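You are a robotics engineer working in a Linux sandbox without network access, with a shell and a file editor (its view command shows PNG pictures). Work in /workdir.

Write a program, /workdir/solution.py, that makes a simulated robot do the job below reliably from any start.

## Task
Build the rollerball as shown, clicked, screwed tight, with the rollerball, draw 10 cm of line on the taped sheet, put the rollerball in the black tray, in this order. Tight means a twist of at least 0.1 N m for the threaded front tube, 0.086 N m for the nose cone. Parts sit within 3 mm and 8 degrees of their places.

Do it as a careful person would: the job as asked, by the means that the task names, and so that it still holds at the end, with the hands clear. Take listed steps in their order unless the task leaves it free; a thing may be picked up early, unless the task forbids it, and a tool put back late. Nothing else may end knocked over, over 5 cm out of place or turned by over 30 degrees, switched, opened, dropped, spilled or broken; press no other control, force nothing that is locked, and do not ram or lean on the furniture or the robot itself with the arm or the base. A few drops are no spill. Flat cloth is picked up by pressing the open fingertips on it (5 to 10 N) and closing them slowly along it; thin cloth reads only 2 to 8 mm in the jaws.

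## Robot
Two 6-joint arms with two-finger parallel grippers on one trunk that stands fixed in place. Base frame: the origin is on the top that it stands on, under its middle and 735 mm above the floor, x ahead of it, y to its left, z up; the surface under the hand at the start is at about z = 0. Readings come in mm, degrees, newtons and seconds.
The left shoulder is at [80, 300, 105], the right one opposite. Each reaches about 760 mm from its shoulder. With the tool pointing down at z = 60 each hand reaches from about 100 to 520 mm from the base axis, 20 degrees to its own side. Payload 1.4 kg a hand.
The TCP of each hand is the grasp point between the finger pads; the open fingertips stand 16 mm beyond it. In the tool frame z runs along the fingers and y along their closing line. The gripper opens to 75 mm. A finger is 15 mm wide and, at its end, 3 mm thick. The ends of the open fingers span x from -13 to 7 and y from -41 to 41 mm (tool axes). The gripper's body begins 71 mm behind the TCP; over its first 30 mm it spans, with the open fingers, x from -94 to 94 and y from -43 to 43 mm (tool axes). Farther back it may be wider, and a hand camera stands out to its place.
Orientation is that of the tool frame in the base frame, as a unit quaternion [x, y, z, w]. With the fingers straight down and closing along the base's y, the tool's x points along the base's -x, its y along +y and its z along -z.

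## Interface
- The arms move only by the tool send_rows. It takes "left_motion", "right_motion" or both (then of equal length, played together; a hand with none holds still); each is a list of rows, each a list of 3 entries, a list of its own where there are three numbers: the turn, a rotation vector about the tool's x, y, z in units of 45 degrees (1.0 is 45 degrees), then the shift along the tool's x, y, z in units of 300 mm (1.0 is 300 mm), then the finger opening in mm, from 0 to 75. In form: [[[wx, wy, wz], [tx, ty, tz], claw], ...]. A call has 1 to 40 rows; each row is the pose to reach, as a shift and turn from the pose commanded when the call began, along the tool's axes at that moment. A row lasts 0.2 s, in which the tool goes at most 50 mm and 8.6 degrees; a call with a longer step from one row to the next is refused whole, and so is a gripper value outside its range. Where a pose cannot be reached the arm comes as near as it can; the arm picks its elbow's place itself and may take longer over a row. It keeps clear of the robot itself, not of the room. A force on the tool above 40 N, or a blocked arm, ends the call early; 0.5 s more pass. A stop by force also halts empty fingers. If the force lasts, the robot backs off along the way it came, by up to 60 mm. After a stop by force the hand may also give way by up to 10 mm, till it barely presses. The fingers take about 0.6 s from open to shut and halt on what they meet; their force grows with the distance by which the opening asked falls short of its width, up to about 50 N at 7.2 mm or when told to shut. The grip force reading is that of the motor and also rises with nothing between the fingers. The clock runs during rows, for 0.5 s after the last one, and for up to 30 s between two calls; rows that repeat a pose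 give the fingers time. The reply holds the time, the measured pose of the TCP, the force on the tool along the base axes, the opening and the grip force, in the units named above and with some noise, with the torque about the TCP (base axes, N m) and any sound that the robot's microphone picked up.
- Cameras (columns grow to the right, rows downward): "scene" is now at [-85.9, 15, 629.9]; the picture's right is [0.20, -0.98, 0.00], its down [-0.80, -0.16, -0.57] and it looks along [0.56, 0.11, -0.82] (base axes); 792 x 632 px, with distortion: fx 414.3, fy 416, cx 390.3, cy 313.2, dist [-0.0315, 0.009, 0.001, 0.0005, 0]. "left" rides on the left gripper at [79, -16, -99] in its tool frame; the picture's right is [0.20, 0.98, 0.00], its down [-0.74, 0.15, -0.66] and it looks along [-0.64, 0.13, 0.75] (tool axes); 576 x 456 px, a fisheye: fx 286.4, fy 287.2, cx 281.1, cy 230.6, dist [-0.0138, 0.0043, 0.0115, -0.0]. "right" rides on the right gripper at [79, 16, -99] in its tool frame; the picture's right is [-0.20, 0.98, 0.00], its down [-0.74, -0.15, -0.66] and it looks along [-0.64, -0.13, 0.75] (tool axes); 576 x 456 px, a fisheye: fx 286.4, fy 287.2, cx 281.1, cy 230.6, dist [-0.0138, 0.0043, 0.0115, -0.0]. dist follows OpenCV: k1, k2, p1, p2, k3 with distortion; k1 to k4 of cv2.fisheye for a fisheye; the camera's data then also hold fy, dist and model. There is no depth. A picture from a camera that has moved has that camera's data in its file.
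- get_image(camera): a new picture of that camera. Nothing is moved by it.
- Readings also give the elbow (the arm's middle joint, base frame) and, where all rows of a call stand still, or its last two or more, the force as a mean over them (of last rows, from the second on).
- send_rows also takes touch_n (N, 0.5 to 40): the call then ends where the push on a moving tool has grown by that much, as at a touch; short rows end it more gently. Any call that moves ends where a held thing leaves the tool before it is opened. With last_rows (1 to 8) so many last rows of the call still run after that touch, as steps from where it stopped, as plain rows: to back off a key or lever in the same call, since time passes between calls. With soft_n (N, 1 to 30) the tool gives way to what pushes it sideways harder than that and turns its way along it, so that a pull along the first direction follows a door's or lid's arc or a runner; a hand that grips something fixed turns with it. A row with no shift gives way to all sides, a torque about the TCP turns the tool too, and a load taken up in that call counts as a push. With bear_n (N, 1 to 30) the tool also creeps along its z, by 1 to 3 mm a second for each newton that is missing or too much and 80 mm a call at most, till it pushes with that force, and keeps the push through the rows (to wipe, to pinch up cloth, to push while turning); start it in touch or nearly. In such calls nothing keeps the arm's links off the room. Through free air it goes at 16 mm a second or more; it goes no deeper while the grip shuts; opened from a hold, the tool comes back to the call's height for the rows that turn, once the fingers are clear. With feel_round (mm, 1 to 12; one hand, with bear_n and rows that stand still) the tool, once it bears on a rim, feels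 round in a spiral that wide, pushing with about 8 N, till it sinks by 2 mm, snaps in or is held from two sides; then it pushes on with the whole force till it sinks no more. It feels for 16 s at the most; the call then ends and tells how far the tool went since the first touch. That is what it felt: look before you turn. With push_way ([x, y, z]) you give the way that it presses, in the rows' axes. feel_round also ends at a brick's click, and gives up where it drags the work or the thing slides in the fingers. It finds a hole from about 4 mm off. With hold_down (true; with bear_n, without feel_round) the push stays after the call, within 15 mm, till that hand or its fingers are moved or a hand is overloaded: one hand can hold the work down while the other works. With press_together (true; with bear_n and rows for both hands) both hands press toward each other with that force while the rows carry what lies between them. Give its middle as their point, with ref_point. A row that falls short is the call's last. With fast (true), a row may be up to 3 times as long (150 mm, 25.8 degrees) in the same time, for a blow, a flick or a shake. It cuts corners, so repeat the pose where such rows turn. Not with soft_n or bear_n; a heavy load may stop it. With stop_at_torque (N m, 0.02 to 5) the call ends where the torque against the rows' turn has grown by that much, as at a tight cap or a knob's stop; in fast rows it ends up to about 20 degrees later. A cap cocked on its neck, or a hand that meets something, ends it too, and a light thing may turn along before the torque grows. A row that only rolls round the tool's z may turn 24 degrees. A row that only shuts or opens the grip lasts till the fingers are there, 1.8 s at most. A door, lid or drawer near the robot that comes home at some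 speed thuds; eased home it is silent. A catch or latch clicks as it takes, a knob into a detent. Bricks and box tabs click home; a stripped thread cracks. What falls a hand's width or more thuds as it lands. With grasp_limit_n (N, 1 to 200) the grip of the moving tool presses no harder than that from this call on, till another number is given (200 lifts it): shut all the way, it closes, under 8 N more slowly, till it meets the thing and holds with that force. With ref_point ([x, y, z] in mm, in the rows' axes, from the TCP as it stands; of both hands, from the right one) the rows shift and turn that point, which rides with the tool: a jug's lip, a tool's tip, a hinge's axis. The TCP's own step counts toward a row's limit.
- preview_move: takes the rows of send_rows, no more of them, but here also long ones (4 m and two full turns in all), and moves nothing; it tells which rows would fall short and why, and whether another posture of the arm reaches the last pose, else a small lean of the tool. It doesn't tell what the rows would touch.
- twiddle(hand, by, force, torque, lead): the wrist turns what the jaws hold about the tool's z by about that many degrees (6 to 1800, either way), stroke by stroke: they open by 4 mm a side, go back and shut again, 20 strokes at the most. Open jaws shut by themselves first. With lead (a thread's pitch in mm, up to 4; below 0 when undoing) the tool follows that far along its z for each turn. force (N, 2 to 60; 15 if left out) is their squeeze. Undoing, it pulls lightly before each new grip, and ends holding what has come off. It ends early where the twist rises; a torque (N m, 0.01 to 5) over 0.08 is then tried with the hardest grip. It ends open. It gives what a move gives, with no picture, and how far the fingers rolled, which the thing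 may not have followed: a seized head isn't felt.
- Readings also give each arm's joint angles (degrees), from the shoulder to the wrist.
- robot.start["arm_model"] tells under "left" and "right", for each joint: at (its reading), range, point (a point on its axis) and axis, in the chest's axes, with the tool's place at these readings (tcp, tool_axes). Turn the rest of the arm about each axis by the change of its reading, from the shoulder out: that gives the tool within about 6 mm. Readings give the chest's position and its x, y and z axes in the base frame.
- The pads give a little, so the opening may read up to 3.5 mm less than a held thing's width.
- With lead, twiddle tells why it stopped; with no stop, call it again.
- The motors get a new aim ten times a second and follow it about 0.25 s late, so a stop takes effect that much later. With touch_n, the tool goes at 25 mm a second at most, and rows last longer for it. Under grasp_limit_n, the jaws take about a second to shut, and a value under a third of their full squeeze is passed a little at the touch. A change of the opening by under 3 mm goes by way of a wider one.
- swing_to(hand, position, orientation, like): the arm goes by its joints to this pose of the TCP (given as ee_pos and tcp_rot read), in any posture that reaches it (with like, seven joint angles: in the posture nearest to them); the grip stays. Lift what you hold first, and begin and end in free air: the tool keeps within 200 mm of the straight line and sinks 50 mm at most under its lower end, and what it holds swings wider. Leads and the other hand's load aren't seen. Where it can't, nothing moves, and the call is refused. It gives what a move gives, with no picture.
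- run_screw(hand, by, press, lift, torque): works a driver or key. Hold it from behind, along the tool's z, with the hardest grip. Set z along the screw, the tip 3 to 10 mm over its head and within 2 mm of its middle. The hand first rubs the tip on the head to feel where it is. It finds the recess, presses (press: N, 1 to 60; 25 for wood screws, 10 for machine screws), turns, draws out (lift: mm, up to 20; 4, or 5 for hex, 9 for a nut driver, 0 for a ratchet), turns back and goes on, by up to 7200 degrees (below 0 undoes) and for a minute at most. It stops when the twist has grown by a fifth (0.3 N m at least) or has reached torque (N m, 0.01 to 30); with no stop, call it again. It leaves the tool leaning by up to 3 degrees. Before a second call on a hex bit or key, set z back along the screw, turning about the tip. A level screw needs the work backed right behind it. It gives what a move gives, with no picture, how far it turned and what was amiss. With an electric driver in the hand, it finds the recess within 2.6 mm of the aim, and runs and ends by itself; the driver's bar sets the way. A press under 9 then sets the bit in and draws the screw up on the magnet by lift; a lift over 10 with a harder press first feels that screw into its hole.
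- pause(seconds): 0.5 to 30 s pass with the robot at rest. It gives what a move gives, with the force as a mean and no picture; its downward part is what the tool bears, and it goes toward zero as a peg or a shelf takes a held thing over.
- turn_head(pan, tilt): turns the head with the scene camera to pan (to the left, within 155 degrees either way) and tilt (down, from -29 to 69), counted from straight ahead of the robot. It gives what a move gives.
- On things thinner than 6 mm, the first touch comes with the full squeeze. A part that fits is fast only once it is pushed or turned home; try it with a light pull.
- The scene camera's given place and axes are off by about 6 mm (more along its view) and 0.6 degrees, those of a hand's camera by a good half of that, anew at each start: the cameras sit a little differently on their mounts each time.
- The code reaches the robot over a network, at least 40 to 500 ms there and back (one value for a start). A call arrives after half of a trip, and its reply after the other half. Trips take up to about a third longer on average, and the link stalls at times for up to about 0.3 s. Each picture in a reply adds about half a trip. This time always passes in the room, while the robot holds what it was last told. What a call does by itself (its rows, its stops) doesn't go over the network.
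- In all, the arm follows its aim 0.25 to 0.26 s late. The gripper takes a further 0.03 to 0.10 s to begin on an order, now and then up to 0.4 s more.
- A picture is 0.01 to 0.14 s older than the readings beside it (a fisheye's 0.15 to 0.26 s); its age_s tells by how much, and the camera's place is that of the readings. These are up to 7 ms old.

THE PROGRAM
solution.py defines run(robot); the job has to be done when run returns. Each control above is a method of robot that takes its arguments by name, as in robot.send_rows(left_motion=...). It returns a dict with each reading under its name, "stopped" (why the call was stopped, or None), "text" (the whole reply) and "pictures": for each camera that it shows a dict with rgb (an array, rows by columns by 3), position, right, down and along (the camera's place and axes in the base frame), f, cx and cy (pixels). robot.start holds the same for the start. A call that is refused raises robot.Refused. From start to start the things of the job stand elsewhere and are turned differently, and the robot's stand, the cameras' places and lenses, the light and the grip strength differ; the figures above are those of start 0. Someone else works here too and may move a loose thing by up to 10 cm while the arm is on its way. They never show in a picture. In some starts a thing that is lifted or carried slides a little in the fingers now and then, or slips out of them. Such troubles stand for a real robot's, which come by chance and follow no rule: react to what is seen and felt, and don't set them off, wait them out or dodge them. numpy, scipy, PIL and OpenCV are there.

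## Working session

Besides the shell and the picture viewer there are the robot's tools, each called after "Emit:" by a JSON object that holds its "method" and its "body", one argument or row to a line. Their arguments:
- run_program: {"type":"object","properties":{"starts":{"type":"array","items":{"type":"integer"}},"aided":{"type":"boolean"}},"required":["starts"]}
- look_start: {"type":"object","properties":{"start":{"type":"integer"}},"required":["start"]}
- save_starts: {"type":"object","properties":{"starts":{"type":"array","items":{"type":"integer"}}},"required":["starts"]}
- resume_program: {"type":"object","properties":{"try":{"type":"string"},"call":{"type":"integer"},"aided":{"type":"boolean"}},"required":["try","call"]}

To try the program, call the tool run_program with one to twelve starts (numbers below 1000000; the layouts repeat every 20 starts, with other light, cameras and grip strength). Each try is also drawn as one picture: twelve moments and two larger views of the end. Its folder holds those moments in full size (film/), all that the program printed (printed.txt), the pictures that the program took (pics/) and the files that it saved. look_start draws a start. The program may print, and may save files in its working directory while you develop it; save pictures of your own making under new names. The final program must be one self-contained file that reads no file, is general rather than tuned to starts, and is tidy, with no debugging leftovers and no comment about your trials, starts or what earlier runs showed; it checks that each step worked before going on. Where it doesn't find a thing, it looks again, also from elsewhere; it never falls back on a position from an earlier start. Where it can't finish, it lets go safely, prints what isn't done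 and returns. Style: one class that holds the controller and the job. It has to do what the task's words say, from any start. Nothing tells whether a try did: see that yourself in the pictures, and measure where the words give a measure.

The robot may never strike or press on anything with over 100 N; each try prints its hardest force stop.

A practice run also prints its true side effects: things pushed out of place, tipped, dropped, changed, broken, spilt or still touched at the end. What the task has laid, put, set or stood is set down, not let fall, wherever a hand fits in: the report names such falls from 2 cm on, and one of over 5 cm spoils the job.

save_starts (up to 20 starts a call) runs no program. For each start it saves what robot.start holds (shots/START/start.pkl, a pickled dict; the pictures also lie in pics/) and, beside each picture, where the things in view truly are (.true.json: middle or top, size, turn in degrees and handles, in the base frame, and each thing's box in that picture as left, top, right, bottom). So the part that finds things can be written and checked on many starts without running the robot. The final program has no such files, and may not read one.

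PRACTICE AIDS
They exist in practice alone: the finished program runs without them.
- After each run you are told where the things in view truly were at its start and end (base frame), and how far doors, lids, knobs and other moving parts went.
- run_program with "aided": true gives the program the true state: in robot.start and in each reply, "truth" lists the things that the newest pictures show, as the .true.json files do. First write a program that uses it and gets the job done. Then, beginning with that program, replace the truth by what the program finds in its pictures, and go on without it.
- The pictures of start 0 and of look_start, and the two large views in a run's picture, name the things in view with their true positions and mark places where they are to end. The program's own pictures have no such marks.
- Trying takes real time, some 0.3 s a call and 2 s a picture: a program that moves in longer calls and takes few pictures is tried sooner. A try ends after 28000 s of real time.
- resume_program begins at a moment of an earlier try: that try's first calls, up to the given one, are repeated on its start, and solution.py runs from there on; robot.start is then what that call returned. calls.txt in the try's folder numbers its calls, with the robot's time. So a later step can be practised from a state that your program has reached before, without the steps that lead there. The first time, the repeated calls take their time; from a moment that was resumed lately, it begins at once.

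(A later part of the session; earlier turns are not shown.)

Emit:
{"method": "run_program", "body": {
  "starts": [846,873,893,876,878,879,899,867,868,865,864,870],
  "aided": true
}}

```text
start 846: the program ran to its end; ended at 696 s after 400 calls; force stops 0; side effects: none; picture: runs/042_start846/film.png
truly, at the start (base frame, mm): brass balance weight middle [256.0, 262.0, 36.0], turned -119.0 degrees; red band middle [321.0, 377.0, 29.0], turned -119.0 degrees; black grip sleeve middle [323.0, 275.0, 39.0], turned -119.0 degrees; white ring middle [299.0, 339.0, 29.0], turned -119.0 degrees; ink refill middle [366.0, 351.0, 68.0], turned -119.0 degrees; threaded front tube middle [344.0, 313.0, 52.0], turned -119.0 degrees; nose cone middle [277.0, 300.0, 39.0], turned -119.0 degrees; rollerball middle [270.0, 110.0, 54.0], turned -90.0 degrees; taped sheet middle [290.0, -25.0, 0.0], its own corners [[202.0, 37.0, 0.0], [202.0, -87.0, 0.0], [378.0, -87.0, 0.0], [378.0, 37.0, 0.0]], 100% lying open; tray top [470.0, -32.0, 4.0], turned -92.0 degrees; flask cap middle [420.0, -310.0, 8.0], turned -90.0 degrees; square water flask middle [420.0, -380.0, 31.0], turned -90.0 degrees; pen parts board middle [311.0, 307.0, 18.0], turned -119.0 degrees; medium blue brush middle [323.0, -202.0, 18.0], turned -90.0 degrees; paint caddy middle [275.0, -390.0, 14.0], turned -90.0 degrees; thin red brush middle [323.0, -166.0, 17.0], turned -90.0 degrees
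truly, at the end (base frame, mm): red band middle [472.0, -34.0, 14.0], turned -2.0 degrees; black grip sleeve middle [471.0, -63.0, 14.0], turned -2.0 degrees; white ring middle [471.0, -78.0, 14.0], turned -2.0 degrees; threaded front tube middle [471.0, -63.0, 14.0], turned -2.0 degrees; nose cone middle [470.0, -93.0, 14.0], turned -2.0 degrees; rollerball middle [474.0, -2.0, 14.0], turned 177.0 degrees; taped sheet middle [290.0, -25.0, 0.0], its own corners [[202.0, 37.0, 0.0], [202.0, -87.0, 0.0], [378.0, -87.0, 0.0], [378.0, 37.0, 0.0]], 100% lying open; tray top [471.0, -32.0, 4.0], turned -92.0 degrees; flask cap middle [420.0, -310.0, 8.0], turned -90.0 degrees; square water flask middle [420.0, -380.0, 31.0], turned -90.0 degrees; medium blue brush middle [323.0, -202.0, 18.0], turned -90.0 degrees; paint caddy middle [275.0, -390.0, 14.0], turned -90.0 degrees; thin red brush middle [323.0, -166.0, 17.0], turned -90.0 degrees; mixing dish middle [420.0, -460.0, 9.0], turned -90.0 degrees; brush rest middle [303.0, -165.0, 9.0], turned -90.0 degrees; thick black brush middle [323.0, -130.0, 19.0], turned -90.0 degrees
NOTE drop red band over [273. 111. 137.] c 118
Trouble: the red band slipped from the fingers.
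NOTE  -> band c 129 [274. 110.  86.] S ([270.0, 110.0, 86.0], 0, -148.0)
line 106
The job is done.
calls 401 pics 72 t 696.4 cpu 70 real 1607

start 873: the program ran to its end; ended at 869 s after 488 calls; force stops 0; side effects: none; picture: runs/042_start873/film.png
truly, at the start (base frame, mm): brass balance weight middle [343.0, 254.0, 36.0], turned -78.0 degrees; red band middle [315.0, 383.0, 29.0], turned -78.0 degrees; black grip sleeve middle [385.0, 308.0, 39.0], turned -78.0 degrees; white ring middle [324.0, 340.0, 29.0], turned -78.0 degrees; ink refill middle [366.0, 394.0, 68.0], turned -78.0 degrees; threaded front tube middle [375.0, 351.0, 52.0], turned -78.0 degrees; nose cone middle [270.0, 227.0, 7.0], turned -47.0 degrees; rollerball middle [220.0, 110.0, 54.0], turned -90.0 degrees; taped sheet middle [240.0, -25.0, 0.0], its own corners [[152.0, 37.0, 0.0], [152.0, -87.0, 0.0], [328.0, -87.0, 0.0], [328.0, 37.0, 0.0]], 100% lying open; tray top [372.0, 58.0, 4.0], turned -91.0 degrees; flask cap middle [370.0, -310.0, 8.0], turned -90.0 degrees; pen parts board middle [355.0, 324.0, 18.0], turned -78.0 degrees; square water flask middle [370.0, -380.0, 31.0], turned -90.0 degrees; leaflet middle [557.0, 186.0, 133.0], turned -85.0 degrees; medium blue brush middle [273.0, -202.0, 18.0], turned -90.0 degrees; mixing dish middle [370.0, -460.0, 9.0], turned -90.0 degrees
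truly, at the end (base frame, mm): red band middle [374.0, 60.0, 14.0], turned -1.0 degrees; black grip sleeve middle [374.0, 31.0, 14.0], turned -1.0 degrees; white ring middle [373.0, 15.0, 14.0], turned -1.0 degrees; ink refill middle [374.0, 45.0, 14.0], turned -1.0 degrees; threaded front tube middle [373.0, 31.0, 14.0], turned -1.0 degrees; nose cone middle [373.0, 0.0, 14.0], turned 179.0 degrees; rollerball middle [374.0, 92.0, 14.0], turned -1.0 degrees; taped sheet middle [240.0, -25.0, 0.0], its own corners [[152.0, 37.0, 0.0], [152.0, -87.0, 0.0], [328.0, -87.0, 0.0], [328.0, 37.0, 0.0]], 100% lying open; tray top [372.0, 58.0, 4.0], turned -91.0 degrees; flask cap middle [370.0, -310.0, 8.0], turned -90.0 degrees; square water flask middle [370.0, -380.0, 31.0], turned -90.0 degrees; medium blue brush middle [273.0, -202.0, 18.0], turned -90.0 degrees; black tray middle [372.0, 58.0, 8.0], turned -91.0 degrees; mixing dish middle [370.0, -460.0, 9.0], turned -90.0 degrees; leaflet middle [594.0, -395.0, 133.0], turned -90.0 degrees; thin red brush middle [273.0, -166.0, 17.0], turned -90.0 degrees
Trouble: the nose cone is not where it was expected.
NOTE  -> cone c 287 [279. 227.   8.] -143 ([270.0, 227.0, 7.0], 106, -47.0)
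Trouble: the rollerball slipped from the fingers.
NOTE  -> ball c 443 [246. -15.  10.] -145 ([263.0, 4.0, 11.0], 90, -54.0)
line 126
The job is done.
calls 489 pics 89 t 868.6 cpu 169 real 1995

start 893: the program ran to its end; ended at 811 s after 479 calls; force stops 0; side effects: none; picture: runs/042_start893/film.png
truly, at the start (base frame, mm): brass balance weight middle [343.0, 254.0, 36.0], turned -78.0 degrees; red band middle [315.0, 383.0, 29.0], turned -78.0 degrees; black grip sleeve middle [385.0, 308.0, 39.0], turned -78.0 degrees; white ring middle [324.0, 340.0, 29.0], turned -78.0 degrees; ink refill middle [366.0, 394.0, 68.0], turned -78.0 degrees; threaded front tube middle [375.0, 351.0, 52.0], turned -78.0 degrees; nose cone middle [270.0, 227.0, 7.0], turned -47.0 degrees; rollerball middle [220.0, 110.0, 54.0], turned -90.0 degrees; taped sheet middle [240.0, -25.0, 0.0], its own corners [[152.0, 37.0, 0.0], [152.0, -87.0, 0.0], [328.0, -87.0, 0.0], [328.0, 37.0, 0.0]], 100% lying open; tray top [372.0, 58.0, 4.0], turned -91.0 degrees; flask cap middle [370.0, -310.0, 8.0], turned -90.0 degrees; pen parts board middle [355.0, 324.0, 18.0], turned -78.0 degrees; square water flask middle [370.0, -380.0, 31.0], turned -90.0 degrees; leaflet middle [557.0, 186.0, 133.0], turned -85.0 degrees; medium blue brush middle [273.0, -202.0, 18.0], turned -90.0 degrees; mixing dish middle [370.0, -460.0, 9.0], turned -90.0 degrees
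truly, at the end (base frame, mm): red band middle [372.0, 65.0, 14.0], turned -1.0 degrees; black grip sleeve middle [372.0, 36.0, 14.0], turned -1.0 degrees; white ring middle [371.0, 20.0, 14.0], turned -1.0 degrees; ink refill middle [371.0, 50.0, 14.0], turned -1.0 degrees; threaded front tube middle [371.0, 36.0, 14.0], turned -1.0 degrees; nose cone middle [371.0, 5.0, 14.0], turned 179.0 degrees; rollerball middle [372.0, 97.0, 14.0], turned 179.0 degrees; taped sheet middle [240.0, -25.0, 0.0], its own corners [[152.0, 37.0, 0.0], [152.0, -87.0, 0.0], [328.0, -87.0, 0.0], [328.0, 37.0, 0.0]], 100% lying open; tray top [370.0, 57.0, 4.0], turned -91.0 degrees; flask cap middle [370.0, -310.0, 8.0], turned -90.0 degrees; square water flask middle [370.0, -380.0, 31.0], turned -90.0 degrees; medium blue brush middle [273.0, -202.0, 18.0], turned -90.0 degrees; black tray middle [370.0, 57.0, 8.0], turned -91.0 degrees; mixing dish middle [370.0, -460.0, 9.0], turned -90.0 degrees; leaflet middle [594.0, -395.0, 133.0], turned -90.0 degrees; thin red brush middle [273.0, -166.0, 17.0], turned -90.0 degrees
Trouble: the red band is not where it was expected.
NOTE  -> band c 101 [327. 384.  22.] S ([315.0, 383.0, 29.0], 0, -78.0)
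Trouble: the nose cone is not where it was expected.
NOTE  -> cone c 312 [279. 228.   8.] -144 ([270.0, 227.0, 7.0], 106, -47.0)
line 122
The job is done.
calls 480 pics 88 t 811.4 cpu 106 real 1755

start 876: the program ran to its end; ended at 705 s after 415 calls; force stops 0; side effects: none; picture: runs/042_start876/film.png
truly, at the start (base frame, mm): brass balance weight middle [317.0, 194.0, 36.0], turned -66.0 degrees; red band middle [265.0, 315.0, 29.0], turned -66.0 degrees; black grip sleeve middle [347.0, 255.0, 39.0], turned -66.0 degrees; white ring middle [282.0, 274.0, 29.0], turned -66.0 degrees; ink refill middle [312.0, 335.0, 68.0], turned -66.0 degrees; threaded front tube middle [330.0, 295.0, 52.0], turned -66.0 degrees; nose cone middle [312.0, 228.0, 39.0], turned 56.0 degrees; rollerball middle [270.0, 110.0, 54.0], turned -90.0 degrees; taped sheet middle [290.0, -25.0, 0.0], its own corners [[202.0, 37.0, 0.0], [202.0, -87.0, 0.0], [378.0, -87.0, 0.0], [378.0, 37.0, 0.0]], 100% lying open; tray top [450.0, 8.0, 4.0], turned -88.0 degrees; flask cap middle [420.0, -310.0, 8.0], turned -90.0 degrees; square water flask middle [420.0, -380.0, 31.0], turned -90.0 degrees; pen parts board middle [315.0, 265.0, 18.0], turned -66.0 degrees; medium blue brush middle [323.0, -202.0, 18.0], turned -90.0 degrees; paint caddy middle [275.0, -390.0, 14.0], turned -90.0 degrees; thin red brush middle [323.0, -166.0, 17.0], turned -90.0 degrees
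truly, at the end (base frame, mm): red band middle [450.0, 14.0, 14.0], turned -178.0 degrees; black grip sleeve middle [451.0, -15.0, 15.0], turned -178.0 degrees; white ring middle [451.0, -30.0, 14.0], turned -178.0 degrees; threaded front tube middle [451.0, -14.0, 14.0], turned -178.0 degrees; nose cone middle [452.0, -45.0, 14.0], turned -178.0 degrees; rollerball middle [449.0, 47.0, 14.0], turned -178.0 degrees; taped sheet middle [290.0, -25.0, 0.0], its own corners [[202.0, 37.0, 0.0], [202.0, -87.0, 0.0], [378.0, -87.0, 0.0], [378.0, 37.0, 0.0]], 100% lying open; tray top [450.0, 8.0, 4.0], turned -88.0 degrees; flask cap middle [420.0, -310.0, 8.0], turned -90.0 degrees; square water flask middle [420.0, -380.0, 31.0], turned -90.0 degrees; medium blue brush middle [323.0, -202.0, 18.0], turned -90.0 degrees; paint caddy middle [275.0, -390.0, 14.0], turned -90.0 degrees; thin red brush middle [323.0, -166.0, 17.0], turned -90.0 degrees; mixing dish middle [420.0, -460.0, 9.0], turned -90.0 degrees; brush rest middle [303.0, -165.0, 9.0], turned -90.0 degrees; thick black brush middle [323.0, -130.0, 19.0], turned -90.0 degrees
Trouble: the nose cone is not where it was expected.
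NOTE  -> cone c 277 [320. 235.  38.] S ([312.0, 228.0, 39.0], 0, 55.0)
line 126
The job is done.
calls 416 pics 80 t 705.0 cpu 93 real 1593

start 878: the program ran to its end; ended at 730 s after 472 calls; force stops 0; side effects: none; picture: runs/042_start878/film.png
truly, at the start (base frame, mm): brass balance weight middle [332.0, 330.0, 36.0], turned -56.0 degrees; red band middle [259.0, 439.0, 29.0], turned -56.0 degrees; black grip sleeve middle [351.0, 395.0, 39.0], turned -56.0 degrees; white ring middle [298.0, 400.0, 29.0], turned -88.0 degrees; ink refill middle [302.0, 468.0, 68.0], turned -56.0 degrees; threaded front tube middle [327.0, 432.0, 52.0], turned -56.0 degrees; nose cone middle [308.0, 366.0, 39.0], turned -56.0 degrees; rollerball middle [270.0, 210.0, 54.0], turned -90.0 degrees; taped sheet middle [290.0, 75.0, 0.0], its own corners [[202.0, 137.0, 0.0], [202.0, 13.0, 0.0], [378.0, 13.0, 0.0], [378.0, 137.0, 0.0]], 100% lying open; tray top [456.0, 161.0, 4.0], turned -79.0 degrees; square water flask middle [420.0, -280.0, 31.0], turned -90.0 degrees; mixing dish middle [420.0, -360.0, 9.0], turned -90.0 degrees; flask cap middle [420.0, -210.0, 8.0], turned -90.0 degrees; paint caddy middle [275.0, -290.0, 14.0], turned -90.0 degrees; pen parts board middle [317.0, 399.0, 18.0], turned -56.0 degrees; black tray middle [456.0, 161.0, 8.0], turned -79.0 degrees
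truly, at the end (base frame, mm): red band middle [450.0, 160.0, 14.0], turned -169.0 degrees; black grip sleeve middle [455.0, 132.0, 15.0], turned -169.0 degrees; white ring middle [458.0, 117.0, 15.0], turned -169.0 degrees; threaded front tube middle [456.0, 132.0, 14.0], turned -169.0 degrees; nose cone middle [461.0, 102.0, 14.0], turned -169.0 degrees; rollerball middle [444.0, 192.0, 14.0], turned -169.0 degrees; taped sheet middle [290.0, 75.0, 0.0], its own corners [[202.0, 137.0, 0.0], [202.0, 13.0, 0.0], [378.0, 13.0, 0.0], [378.0, 137.0, 0.0]], 100% lying open; tray top [457.0, 161.0, 4.0], turned -79.0 degrees; square water flask middle [420.0, -280.0, 31.0], turned -90.0 degrees; mixing dish middle [420.0, -360.0, 9.0], turned -90.0 degrees; flask cap middle [420.0, -210.0, 8.0], turned -90.0 degrees; paint caddy middle [275.0, -290.0, 14.0], turned -90.0 degrees; black tray middle [457.0, 161.0, 8.0], turned -79.0 degrees; medium blue brush middle [323.0, -102.0, 18.0], turned -90.0 degrees; leaflet middle [644.0, -295.0, 133.0], turned -90.0 degrees; leaflet middle [633.0, 234.0, 133.0], turned -92.0 degrees
Trouble: the white ring is not where it was expected.
NOTE  -> ring c 280 [311. 400.  25.] S ([298.0, 400.0, 29.0], 0, -88.0)
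line 128
The job is done.
calls 473 pics 94 t 730.1 cpu 102 real 1665

start 879: the program ran to its end; ended at 813 s after 419 calls; force stops 0; side effects: none; picture: runs/042_start879/film.png
truly, at the start (base frame, mm): brass balance weight middle [177.0, 444.0, 36.0], turned -124.0 degrees; red band middle [251.0, 554.0, 29.0], turned -124.0 degrees; black grip sleeve middle [244.0, 452.0, 39.0], turned -124.0 degrees; white ring middle [226.0, 517.0, 29.0], turned -124.0 degrees; ink refill middle [294.0, 524.0, 68.0], turned -124.0 degrees; threaded front tube middle [269.0, 488.0, 52.0], turned -124.0 degrees; nose cone middle [201.0, 481.0, 39.0], turned -124.0 degrees; rollerball middle [270.0, 360.0, 54.0], turned -90.0 degrees; taped sheet middle [290.0, 225.0, 0.0], its own corners [[202.0, 287.0, 0.0], [202.0, 163.0, 0.0], [378.0, 163.0, 0.0], [378.0, 287.0, 0.0]], 100% lying open; tray top [458.0, 268.0, 4.0], turned -88.0 degrees; mixing dish middle [420.0, -210.0, 9.0], turned -90.0 degrees; pen parts board middle [235.0, 484.0, 18.0], turned -124.0 degrees; square water flask middle [420.0, -130.0, 31.0], turned -90.0 degrees; paint caddy middle [275.0, -140.0, 14.0], turned -90.0 degrees; flask cap middle [420.0, -60.0, 8.0], turned -90.0 degrees; leaflet middle [644.0, -145.0, 133.0], turned -90.0 degrees
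truly, at the end (base frame, mm): red band middle [455.0, 272.0, 14.0], turned -172.0 degrees; black grip sleeve middle [456.0, 243.0, 14.0], turned -175.0 degrees; white ring middle [457.0, 228.0, 14.0], turned -177.0 degrees; threaded front tube middle [456.0, 244.0, 14.0], turned -1.0 degrees; nose cone middle [457.0, 213.0, 14.0], turned 1.0 degrees; rollerball middle [454.0, 305.0, 15.0], turned -177.0 degrees; taped sheet middle [290.0, 225.0, 0.0], its own corners [[202.0, 287.0, 0.0], [202.0, 163.0, 0.0], [378.0, 163.0, 0.0], [378.0, 287.0, 0.0]], 100% lying open; tray top [458.0, 268.0, 4.0], turned -88.0 degrees; mixing dish middle [420.0, -210.0, 9.0], turned -90.0 degrees; square water flask middle [420.0, -130.0, 31.0], turned -90.0 degrees; black tray middle [458.0, 268.0, 8.0], turned -88.0 degrees; paint caddy middle [275.0, -140.0, 14.0], turned -90.0 degrees; leaflet middle [621.0, 397.0, 133.0], turned -93.0 degrees; flask cap middle [420.0, -60.0, 8.0], turned -90.0 degrees; pen parts board middle [235.0, 484.0, 18.0], turned -124.0 degrees; leaflet middle [644.0, -145.0, 133.0], turned -90.0 degrees
Trouble: the barrel was not found.
line 114
The job is done.
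calls 420 pics 78 t 812.6 cpu 71 real 1608

start 899: the program ran to its end; ended at 632 s after 405 calls; force stops 0; side effects: none; picture: runs/042_start899/film.png
truly, at the start (base frame, mm): brass balance weight middle [177.0, 444.0, 36.0], turned -124.0 degrees; red band middle [251.0, 554.0, 29.0], turned -124.0 degrees; black grip sleeve middle [244.0, 452.0, 39.0], turned -124.0 degrees; white ring middle [226.0, 517.0, 29.0], turned -124.0 degrees; ink refill middle [294.0, 524.0, 68.0], turned -124.0 degrees; threaded front tube middle [269.0, 488.0, 52.0], turned -124.0 degrees; nose cone middle [201.0, 481.0, 39.0], turned -124.0 degrees; rollerball middle [270.0, 360.0, 54.0], turned -90.0 degrees; taped sheet middle [290.0, 225.0, 0.0], its own corners [[202.0, 287.0, 0.0], [202.0, 163.0, 0.0], [378.0, 163.0, 0.0], [378.0, 287.0, 0.0]], 100% lying open; tray top [458.0, 268.0, 4.0], turned -88.0 degrees; mixing dish middle [420.0, -210.0, 9.0], turned -90.0 degrees; pen parts board middle [235.0, 484.0, 18.0], turned -124.0 degrees; square water flask middle [420.0, -130.0, 31.0], turned -90.0 degrees; paint caddy middle [275.0, -140.0, 14.0], turned -90.0 degrees; flask cap middle [420.0, -60.0, 8.0], turned -90.0 degrees; leaflet middle [644.0, -145.0, 133.0], turned -90.0 degrees
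truly, at the end (base frame, mm): red band middle [456.0, 267.0, 14.0], turned -178.0 degrees; black grip sleeve middle [457.0, 238.0, 14.0], turned -178.0 degrees; white ring middle [458.0, 223.0, 14.0], turned -178.0 degrees; threaded front tube middle [457.0, 239.0, 14.0], turned 2.0 degrees; nose cone middle [458.0, 208.0, 14.0], turned 2.0 degrees; rollerball middle [455.0, 300.0, 14.0], turned -178.0 degrees; taped sheet middle [290.0, 225.0, 0.0], its own corners [[202.0, 287.0, 0.0], [202.0, 163.0, 0.0], [378.0, 163.0, 0.0], [378.0, 287.0, 0.0]], 100% lying open; tray top [458.0, 268.0, 4.0], turned -88.0 degrees; mixing dish middle [420.0, -210.0, 9.0], turned -90.0 degrees; square water flask middle [420.0, -130.0, 31.0], turned -90.0 degrees; black tray middle [458.0, 268.0, 8.0], turned -88.0 degrees; paint caddy middle [275.0, -140.0, 14.0], turned -90.0 degrees; leaflet middle [621.0, 397.0, 133.0], turned -93.0 degrees; flask cap middle [420.0, -60.0, 8.0], turned -90.0 degrees; pen parts board middle [235.0, 485.0, 18.0], turned -124.0 degrees; leaflet middle [644.0, -145.0, 133.0], turned -90.0 degrees
line 118
The job is done.
calls 406 pics 77 t 632.0 cpu 68 real 1429

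start 867: the program ran to its end; ended at 658 s after 407 calls; force stops 0; side effects: none; picture: runs/042_start867/film.png
truly, at the start (base frame, mm): brass balance weight middle [309.0, 268.0, 36.0], turned -102.0 degrees; red band middle [337.0, 397.0, 29.0], turned -102.0 degrees; black grip sleeve middle [369.0, 300.0, 39.0], turned -102.0 degrees; white ring middle [327.0, 354.0, 29.0], turned -102.0 degrees; ink refill middle [388.0, 386.0, 68.0], turned -102.0 degrees; threaded front tube middle [378.0, 343.0, 52.0], turned -102.0 degrees; nose cone middle [318.0, 311.0, 39.0], turned -102.0 degrees; rollerball middle [220.0, 110.0, 54.0], turned -90.0 degrees; taped sheet middle [240.0, -25.0, 0.0], its own corners [[152.0, 37.0, 0.0], [152.0, -87.0, 0.0], [328.0, -87.0, 0.0], [328.0, 37.0, 0.0]], 100% lying open; tray top [413.0, -5.0, 4.0], turned -96.0 degrees; flask cap middle [370.0, -310.0, 8.0], turned -90.0 degrees; pen parts board middle [348.0, 327.0, 18.0], turned -102.0 degrees; square water flask middle [370.0, -380.0, 31.0], turned -90.0 degrees; leaflet middle [574.0, 198.0, 133.0], turned -90.0 degrees; medium blue brush middle [273.0, -202.0, 18.0], turned -90.0 degrees; mixing dish middle [370.0, -460.0, 9.0], turned -90.0 degrees
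truly, at the end (base frame, mm): red band middle [414.0, -3.0, 14.0], turned 174.0 degrees; black grip sleeve middle [410.0, -32.0, 14.0], turned 174.0 degrees; white ring middle [409.0, -47.0, 14.0], turned 174.0 degrees; threaded front tube middle [411.0, -32.0, 14.0], turned 173.0 degrees; nose cone middle [407.0, -62.0, 14.0], turned -6.0 degrees; rollerball middle [417.0, 29.0, 14.0], turned 174.0 degrees; taped sheet middle [240.0, -25.0, 0.0], its own corners [[152.0, 37.0, 0.0], [152.0, -87.0, 0.0], [328.0, -87.0, 0.0], [328.0, 37.0, 0.0]], 100% lying open; tray top [413.0, -5.0, 4.0], turned -96.0 degrees; flask cap middle [370.0, -310.0, 8.0], turned -90.0 degrees; square water flask middle [370.0, -380.0, 31.0], turned -90.0 degrees; medium blue brush middle [273.0, -202.0, 18.0], turned -90.0 degrees; mixing dish middle [370.0, -460.0, 9.0], turned -90.0 degrees; leaflet middle [594.0, -395.0, 133.0], turned -90.0 degrees; thin red brush middle [273.0, -166.0, 17.0], turned -90.0 degrees; paint caddy middle [225.0, -390.0, 14.0], turned -90.0 degrees; brush rest middle [253.0, -165.0, 9.0], turned -90.0 degrees
line 126
The job is done.
calls 408 pics 80 t 658.5 cpu 76 real 1544

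start 868: the program ran to its end; ended at 924 s after 494 calls; force stops 0; side effects: none; picture: runs/042_start868/film.png
truly, at the start (base frame, mm): brass balance weight middle [318.0, 253.0, 36.0], turned -97.0 degrees; red band middle [334.0, 384.0, 29.0], turned -97.0 degrees; black grip sleeve middle [375.0, 290.0, 39.0], turned -97.0 degrees; white ring middle [329.0, 340.0, 29.0], turned -97.0 degrees; ink refill middle [386.0, 377.0, 68.0], turned -97.0 degrees; threaded front tube middle [380.0, 334.0, 52.0], turned -97.0 degrees; nose cone middle [323.0, 296.0, 39.0], turned -97.0 degrees; rollerball middle [220.0, 110.0, 54.0], turned -90.0 degrees; taped sheet middle [240.0, -25.0, 0.0], its own corners [[152.0, 37.0, 0.0], [152.0, -87.0, 0.0], [328.0, -87.0, 0.0], [328.0, 37.0, 0.0]], 100% lying open; tray top [399.0, 48.0, 4.0], turned -85.0 degrees; flask cap middle [370.0, -310.0, 8.0], turned -90.0 degrees; pen parts board middle [352.0, 315.0, 18.0], turned -97.0 degrees; square water flask middle [370.0, -380.0, 31.0], turned -90.0 degrees; medium blue brush middle [273.0, -202.0, 18.0], turned -90.0 degrees; mixing dish middle [370.0, -460.0, 9.0], turned -90.0 degrees; leaflet middle [594.0, -395.0, 133.0], turned -90.0 degrees
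truly, at the end (base frame, mm): red band middle [398.0, 52.0, 14.0], turned 5.0 degrees; black grip sleeve middle [400.0, 23.0, 14.0], turned 5.0 degrees; white ring middle [402.0, 8.0, 15.0], turned 5.0 degrees; threaded front tube middle [400.0, 24.0, 14.0], turned 5.0 degrees; nose cone middle [403.0, -7.0, 14.0], turned 5.0 degrees; rollerball middle [395.0, 84.0, 14.0], turned 5.0 degrees; taped sheet middle [240.0, -25.0, 0.0], its own corners [[152.0, 37.0, 0.0], [152.0, -87.0, 0.0], [328.0, -87.0, 0.0], [328.0, 37.0, 0.0]], 100% lying open; tray top [399.0, 48.0, 4.0], turned -85.0 degrees; flask cap middle [370.0, -310.0, 8.0], turned -90.0 degrees; square water flask middle [370.0, -380.0, 31.0], turned -90.0 degrees; medium blue brush middle [273.0, -202.0, 18.0], turned -90.0 degrees; mixing dish middle [370.0, -460.0, 9.0], turned -90.0 degrees; black tray middle [399.0, 48.0, 8.0], turned -85.0 degrees; leaflet middle [594.0, -395.0, 133.0], turned -90.0 degrees; thin red brush middle [273.0, -166.0, 17.0], turned -90.0 degrees; paint caddy middle [225.0, -390.0, 14.0], turned -90.0 degrees
Trouble: the nose cone slipped from the fingers.
NOTE  -> cone c 290 [219. 114. 149.] S ([263.0, 200.0, 7.0], 107, 73.0)
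Trouble: the fingers missed the nose cone on the pen.
NOTE  -> cone c 320 [261. 202.   7.] -61 ([263.0, 200.0, 7.0], 107, 73.0)
Trouble: the rollerball slipped from the fingers.
NOTE  -> ball c 450 [246. -23.  10.] -149 ([276.0, -8.0, 11.0], 90, -60.0)
line 124
The job is done.
calls 495 pics 98 t 924.2 cpu 187 real 1962

start 865: the program ran to its end; ended at 643 s after 407 calls; force stops 0; side effects: none; picture: runs/042_start865/film.png
truly, at the start (base frame, mm): brass balance weight middle [243.0, 267.0, 36.0], turned -82.0 degrees; red band middle [225.0, 398.0, 29.0], turned -82.0 degrees; black grip sleeve middle [289.0, 318.0, 39.0], turned -82.0 degrees; white ring middle [231.0, 354.0, 29.0], turned -82.0 degrees; ink refill middle [277.0, 405.0, 68.0], turned -82.0 degrees; threaded front tube middle [283.0, 361.0, 52.0], turned -82.0 degrees; nose cone middle [237.0, 310.0, 39.0], turned -82.0 degrees; rollerball middle [270.0, 160.0, 54.0], turned -90.0 degrees; taped sheet middle [290.0, 25.0, 0.0], its own corners [[202.0, 87.0, 0.0], [202.0, -37.0, 0.0], [378.0, -37.0, 0.0], [378.0, 87.0, 0.0]], 100% lying open; tray top [381.0, 246.0, 4.0], turned 94.0 degrees; square water flask middle [420.0, -330.0, 31.0], turned -90.0 degrees; black tray middle [381.0, 246.0, 8.0], turned 94.0 degrees; flask cap middle [420.0, -260.0, 8.0], turned -90.0 degrees; mixing dish middle [420.0, -410.0, 9.0], turned -90.0 degrees; paint caddy middle [275.0, -340.0, 14.0], turned -90.0 degrees; pen parts board middle [260.0, 336.0, 18.0], turned -82.0 degrees
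truly, at the end (base frame, mm): red band middle [379.0, 244.0, 14.0], turned -176.0 degrees; black grip sleeve middle [381.0, 215.0, 15.0], turned -176.0 degrees; white ring middle [382.0, 200.0, 14.0], turned -176.0 degrees; threaded front tube middle [381.0, 216.0, 14.0], turned -176.0 degrees; nose cone middle [383.0, 185.0, 14.0], turned -176.0 degrees; rollerball middle [377.0, 276.0, 14.0], turned -176.0 degrees; taped sheet middle [290.0, 25.0, 0.0], its own corners [[202.0, 87.0, 0.0], [202.0, -37.0, 0.0], [378.0, -37.0, 0.0], [378.0, 87.0, 0.0]], 100% lying open; tray top [381.0, 247.0, 4.0], turned 94.0 degrees; square water flask middle [420.0, -330.0, 31.0], turned -90.0 degrees; flask cap middle [420.0, -260.0, 8.0], turned -90.0 degrees; mixing dish middle [420.0, -410.0, 9.0], turned -90.0 degrees; paint caddy middle [275.0, -340.0, 14.0], turned -90.0 degrees; medium blue brush middle [323.0, -152.0, 18.0], turned -90.0 degrees; black tray middle [381.0, 247.0, 8.0], turned 94.0 degrees; thin red brush middle [323.0, -116.0, 17.0], turned -90.0 degrees; brush rest middle [303.0, -115.0, 9.0], turned -90.0 degrees
NOTE shows  ring 0.13 fit 73
Trouble: the white ring does not show on the pen.
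NOTE  -> ring c 270 [258. 162. 131.] S ([270.0, 160.0, 130.0], 0, -110.0)
line 124
The job is done.
calls 408 pics 74 t 643.4 cpu 68 real 1463

start 864: the program ran to its end; ended at 809 s after 389 calls; force stops 0; side effects: none; picture: runs/042_start864/film.png
truly, at the start (base frame, mm): brass balance weight middle [269.0, 351.0, 36.0], turned -55.0 degrees; red band middle [194.0, 460.0, 29.0], turned -55.0 degrees; black grip sleeve middle [287.0, 417.0, 39.0], turned -55.0 degrees; white ring middle [219.0, 424.0, 29.0], turned -55.0 degrees; ink refill middle [236.0, 490.0, 68.0], turned -55.0 degrees; threaded front tube middle [261.0, 453.0, 52.0], turned -55.0 degrees; nose cone middle [244.0, 388.0, 39.0], turned -55.0 degrees; rollerball middle [270.0, 210.0, 54.0], turned -90.0 degrees; taped sheet middle [290.0, 75.0, 0.0], its own corners [[202.0, 137.0, 0.0], [202.0, 13.0, 0.0], [378.0, 13.0, 0.0], [378.0, 137.0, 0.0]], 100% lying open; tray top [441.0, 240.0, 4.0], turned -104.0 degrees; square water flask middle [420.0, -280.0, 31.0], turned -90.0 degrees; mixing dish middle [420.0, -360.0, 9.0], turned -90.0 degrees; black tray middle [441.0, 240.0, 8.0], turned -104.0 degrees; flask cap middle [420.0, -210.0, 8.0], turned -90.0 degrees; paint caddy middle [275.0, -290.0, 14.0], turned -90.0 degrees; pen parts board middle [253.0, 420.0, 18.0], turned -55.0 degrees
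truly, at the end (base frame, mm): red band middle [442.0, 236.0, 14.0], turned 166.0 degrees; black grip sleeve middle [435.0, 208.0, 14.0], turned 166.0 degrees; white ring middle [431.0, 193.0, 14.0], turned 166.0 degrees; threaded front tube middle [435.0, 208.0, 15.0], turned 166.0 degrees; nose cone middle [428.0, 178.0, 15.0], turned 166.0 degrees; rollerball middle [450.0, 267.0, 15.0], turned 166.0 degrees; taped sheet middle [290.0, 75.0, 0.0], its own corners [[202.0, 137.0, 0.0], [202.0, 13.0, 0.0], [378.0, 13.0, 0.0], [378.0, 137.0, 0.0]], 100% lying open; tray top [441.0, 240.0, 4.0], turned -104.0 degrees; square water flask middle [420.0, -280.0, 31.0], turned -90.0 degrees; mixing dish middle [420.0, -360.0, 9.0], turned -90.0 degrees; flask cap middle [420.0, -210.0, 8.0], turned -90.0 degrees; paint caddy middle [275.0, -290.0, 14.0], turned -90.0 degrees; black tray middle [441.0, 240.0, 8.0], turned -104.0 degrees; medium blue brush middle [323.0, -102.0, 18.0], turned -90.0 degrees; leaflet middle [644.0, -295.0, 133.0], turned -90.0 degrees; leaflet middle [616.0, 218.0, 133.0], turned -90.0 degrees
line 104
Trouble: the line is too short.
NOTE  -> ball c 362 [337.  14.  94.] 3 ([306.0, 8.0, 108.0], 107, -88.0)
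line 128
The job is done.
calls 390 pics 75 t 808.6 cpu 77 real 1702

start 870: the program ran to its end; ended at 616 s after 388 calls; force stops 0; side effects: none; picture: runs/042_start870/film.png
truly, at the start (base frame, mm): brass balance weight middle [240.0, 353.0, 36.0], turned -126.0 degrees; red band middle [319.0, 460.0, 29.0], turned -126.0 degrees; black grip sleeve middle [308.0, 358.0, 39.0], turned -126.0 degrees; white ring middle [293.0, 424.0, 29.0], turned -126.0 degrees; ink refill middle [361.0, 429.0, 68.0], turned -126.0 degrees; threaded front tube middle [334.0, 393.0, 52.0], turned -126.0 degrees; nose cone middle [266.0, 389.0, 39.0], turned -126.0 degrees; rollerball middle [270.0, 210.0, 54.0], turned -90.0 degrees; taped sheet middle [290.0, 75.0, 0.0], its own corners [[202.0, 137.0, 0.0], [202.0, 13.0, 0.0], [378.0, 13.0, 0.0], [378.0, 137.0, 0.0]], 100% lying open; tray top [479.0, 116.0, 4.0], turned -97.0 degrees; square water flask middle [420.0, -280.0, 31.0], turned -90.0 degrees; mixing dish middle [420.0, -360.0, 9.0], turned -90.0 degrees; flask cap middle [420.0, -210.0, 8.0], turned -90.0 degrees; paint caddy middle [275.0, -290.0, 14.0], turned -90.0 degrees; pen parts board middle [300.0, 391.0, 18.0], turned -126.0 degrees; black tray middle [479.0, 116.0, 8.0], turned -97.0 degrees
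truly, at the end (base frame, mm): red band middle [475.0, 113.0, 14.0], turned 173.0 degrees; black grip sleeve middle [471.0, 85.0, 15.0], turned 173.0 degrees; white ring middle [469.0, 69.0, 15.0], turned 173.0 degrees; threaded front tube middle [472.0, 85.0, 15.0], turned 173.0 degrees; nose cone middle [468.0, 54.0, 15.0], turned 173.0 degrees; rollerball middle [479.0, 145.0, 15.0], turned 173.0 degrees; taped sheet middle [290.0, 75.0, 0.0], its own corners [[202.0, 137.0, 0.0], [202.0, 13.0, 0.0], [378.0, 13.0, 0.0], [378.0, 137.0, 0.0]], 100% lying open; tray top [479.0, 116.0, 4.0], turned -97.0 degrees; square water flask middle [420.0, -280.0, 31.0], turned -90.0 degrees; mixing dish middle [420.0, -360.0, 9.0], turned -90.0 degrees; flask cap middle [420.0, -210.0, 8.0], turned -90.0 degrees; paint caddy middle [275.0, -290.0, 14.0], turned -90.0 degrees; black tray middle [479.0, 116.0, 8.0], turned -97.0 degrees; leaflet middle [644.0, -295.0, 133.0], turned -90.0 degrees; medium blue brush middle [323.0, -102.0, 18.0], turned -90.0 degrees; pen parts board middle [300.0, 391.0, 18.0], turned -127.0 degrees
line 126
The job is done.
calls 389 pics 67 t 615.7 cpu 62 real 1364
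```

```bash
cd /workdir/dev; cp -r src src_v9; cat src/44_pen.py; cat lg.py; cat src/49_run.py
```

```text
    # ------------------------------------------------------------ using the pen

    def stroke(self, side):
        """Draw a line along the sheet, so far beside its middle. Tells where it begins and ends."""
        sheet = self.frame('sheet')
        along = sheet[:3, 0] * np.sign(sheet[0, 0])
        start, end = (sheet[:3, 3] + way * STROKE / 2 * along + side * np.cross(UP, along) for way in (-1, 1))

        options = [(yaw, lean) for lean in (172, 165, 158) for yaw in (-105, -112, -98)]
        if self.pitch(PEN) < 0:
            options = [(yaw, lean) for lean in (-172, -165, -158) for yaw in (0, 30, -30, 60)]

        def writing(option):
            return [self.carrying(PEN, PEN_LENGTH, point, self.azimuth(sheet[:3, 3]) + option[0], option[1])
                    for point in (start + 35 * UP, start, end)]

        self.rise()
        for _ in range(2):
            self.watch(PEN)
            hover, first, _ = writing(self.choose(options, writing))
            self.travel(hover)
        self.lower(shifted(first, -15 * UP), touch=3, stage=25)
        tool, ends = self.tool(), [carry(self.frame(PEN.name), PEN_LENGTH * UP)]
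        self.send([shifted(tool, (end - start) * k) for k in np.linspace(-0.12, 1, 29).clip(0)],
                  bear_n=3, push_way=(self.read[:3, :3].T @ -UP).tolist())
        ends.append(carry(self.frame(PEN.name), PEN_LENGTH * UP))
        self.move(shifted(self.tool(), 30 * UP))
        return [np.r_[tip[:2], sheet[2, 3]] for tip in ends]

    def inked(self, start, end):
        """How much of a line shows between two points of the sheet, seen from one side or both."""
        along = unit(end - start)
        across = np.cross(UP, along)
        grid = ((start + end) / 2 + np.arange(-80, 80, 0.5)[:, None, None] * along
                + np.arange(-16, 16, 0.25)[:, None] * across)
        ink = np.zeros(80, bool)
        for side in (70, -70):
            self.travel(self.leaning(pose(start + 80 * along + side * across + 115 * UP, pointing(heading(along), 0))))
            shot = self.look()
            self.fit([shot], ['sheet'], radius=8)
            strip = sample(shot.image, self.pixels(shot, grid)).mean(2).reshape(80, 4, -1).mean(1)
            valley = np.minimum(strip[:, :-20], strip[:, 20:]) - strip[:, 10:-10]
            ink |= valley.max(1) > 0.1 * np.median(strip)
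            if 2 * ink.sum() >= LINE:
                break
        return 2 * ink.sum()

    def draw(self):
        """Take the pen in a writing grip, draw a line on a free lane of the sheet and measure it."""
        self.fetch(PEN, 105, 138)
        if self.inked(*self.stroke(next(self.lanes))) < LINE:
            raise RuntimeError('the line is too short')

    def find_tray(self):
        """Find the black tray. Gives the shot that shows it."""
        places = self.frame('holder')[:2, 3] + [(120, 0), (120, -110), (110, 80), (50, -60), (50, 80)]
        for shot in self.lookouts(places):
            frame = self.spot_rectangle(shot, TRAY_SIZE, lambda tone: np.clip(-tone.light, 0, 0.8), 560)
            if frame is not None and self.align_tray(shot, frame, 8):
                return shot
        raise RuntimeError('the black tray was not found')

    def align_tray(self, shot, frame, doubt):
        """Fit the tray's long sides to a shot, up to so far beside a pose. Tells if they are there."""
        self.place('tray', TRAY, frame, 0)
        moves = [frame @ pose((0, y, 0), turn(z=yaw)) @ inverse(frame)
                 for y in around(doubt, 2) for yaw in around(12, 2)]
        self.place('tray', TRAY, self.best_move(shot, ['tray'], moves, 3) @ frame, (2, 2, 0.3, 0.1, 0.1, 1))
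        self.fit([shot], ['tray'], radius=3, steady=True)
        return match(shot, self.outline(shot, 'tray'), 2)[1] > 0.47 - self.caution / 150

    def in_tray(self):
        """Tells if the pen is thought to lie with both its ends in the tray."""
        ends = carry(inverse(self.frame('tray')) @ self.frame(PEN.name), np.outer((0, PEN_LENGTH), UP))
        return (np.abs(ends) < (TRAY_SIZE[0] / 2, TRAY_SIZE[1] / 2 - 2, 20)).all()

    def put_away(self):
        """Lay the pen along the middle of the tray, and see from above that it lies there."""
        def laying(yaw, height):
            tray = self.frame('tray')
            lean = np.copysign(90, self.pitch(PEN))
            return self.carrying(PEN, PEN_LENGTH / 2, tray[:3, 3] + height * UP, heading(tray[:3, 0]) + yaw, lean)

        self.find_tray()
        if not self.load and self.in_tray():
            return
        self.fetch(PEN, 80, 138)
        yaws = (0, 180) if self.frame('tray')[1, 0] < 0 else (180, 0)
        yaw = self.choose(yaws, lambda yaw: (laying(yaw, 14), laying(yaw, 45)))
        self.fly(laying(yaw, 45))
        if not self.align_tray(self.watch(PEN), self.frame('tray'), 16):
            raise RuntimeError('the tray is not where it was')
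        self.settle(laying(yaw, 32))
        self.lower(laying(yaw, 9), touch=4, stage=25)
        left = self.frame(PEN.name)
        self.set_fingers(28)
        self.expect(PEN, self.lying(PEN, carry(left, PEN.grip * UP), heading(left[:3, 2])))
        self.rise()
        self.opening = 75.0
        share = self.fit([self.find_tray()], [PEN.name], radius=14, steady=True)[PEN.name]
        if share < 0.28 or not self.in_tray():
            raise LookupError('the pen does not show in the tray')

import pickle,sys,glob,numpy as np
L=pickle.load(open(glob.glob(f'/workdir/runs/{sys.argv[1]}')[0]+'/log.pkl','rb')); keys=sys.argv[4:]
for i in range(int(sys.argv[2]),min(len(L),int(sys.argv[3]))):
    n,kw,r=L[i]
    if n=='send_rows': print(i,f"n{len(kw['left_motion'])}",*r['left_ee_pos'],'F',*r['left_contact_force'],'g',r['left_finger_gap'],*[k[:5] for k in kw if k!='left_motion'],'STOP' if r['stopped'] else '', *[l[:110] for l in r['text'].split('\n') if 'reach' in l or 'heard' in l or (l.startswith('stopped') and 'was asked' not in l and 'amount' not in l)])
    else: print(i,'img',*[(t['name'][-6:],*t['centre'],t['tilt'],t['yaw']) for t in r.get('truth',[]) if any(k in t['name'] for k in keys) and 'centre' in t])
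    # ------------------------------------------------------------ the whole job

    def recover(self, thing):
        """After a trouble, get the hand clear, and search for the thing if it is lost."""
        if not self.load:
            self.headroom = HEADROOM
            self.set_fingers(max(self.gap, 2 * thing.radius + 14))
        self.rise()
        if self.last_seen is not None:
            self.search(thing)
            self.last_seen = None

    def attempt(self, step, thing):
        """Do a step with a thing, and after a trouble try it again. Tells if it got done.

        A LookupError means that the thing is not where it was thought to be.
        """
        self.last_seen, self.checked, self.blocked = None, [], []
        for tries in range(TRIES):
            self.caution = min(4 * tries, 12)
            try:
                if tries and thing:
                    self.recover(thing)
                step()
                return True
            except (RuntimeError, LookupError, ValueError) as trouble:
                print(f'Trouble: {trouble}.')
                if isinstance(trouble, LookupError) and thing and self.last_seen is None and not self.load:
                    self.last_seen = self.frame(thing.name)[:3, 3]
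        return False

    def set_down(self):
        """Lower what the hand holds until it touches the sheet, and let go of it."""
        if self.load:
            spot = self.frame('sheet')[:3, 3]
            goal = pose(spot, pointing(self.azimuth(spot), 0))
            self.fly(shifted(goal, 110 * UP))
            self.lower(shifted(goal, 15 * UP), touch=4, stage=30)
            self.set_fingers(40)

    def withdraw(self):
        """Open the hand and lift it clear."""
        self.set_fingers(max(self.gap, 30))
        self.headroom = HEADROOM
        self.rise()

    def run(self):
        steps = [('finding the sheet and the barrel', self.calibrate, None),
                 ('finding the parts', self.find_board, None),
                 *((f'fitting the {part.name}', partial(self.fit_part, part), part) for part in PARTS),
                 ('drawing the line', self.draw, PEN), ('putting the rollerball in the tray', self.put_away, PEN)]
        while steps and self.attempt(*steps[0][1:]):
            steps.pop(0)
        self.attempt(self.set_down, None)
        self.attempt(self.withdraw, None)
        print('Not done: ' + ', '.join(step[0] for step in steps) + '.' if steps else 'The job is done.')


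def run(robot):
    Job(robot).run()
```

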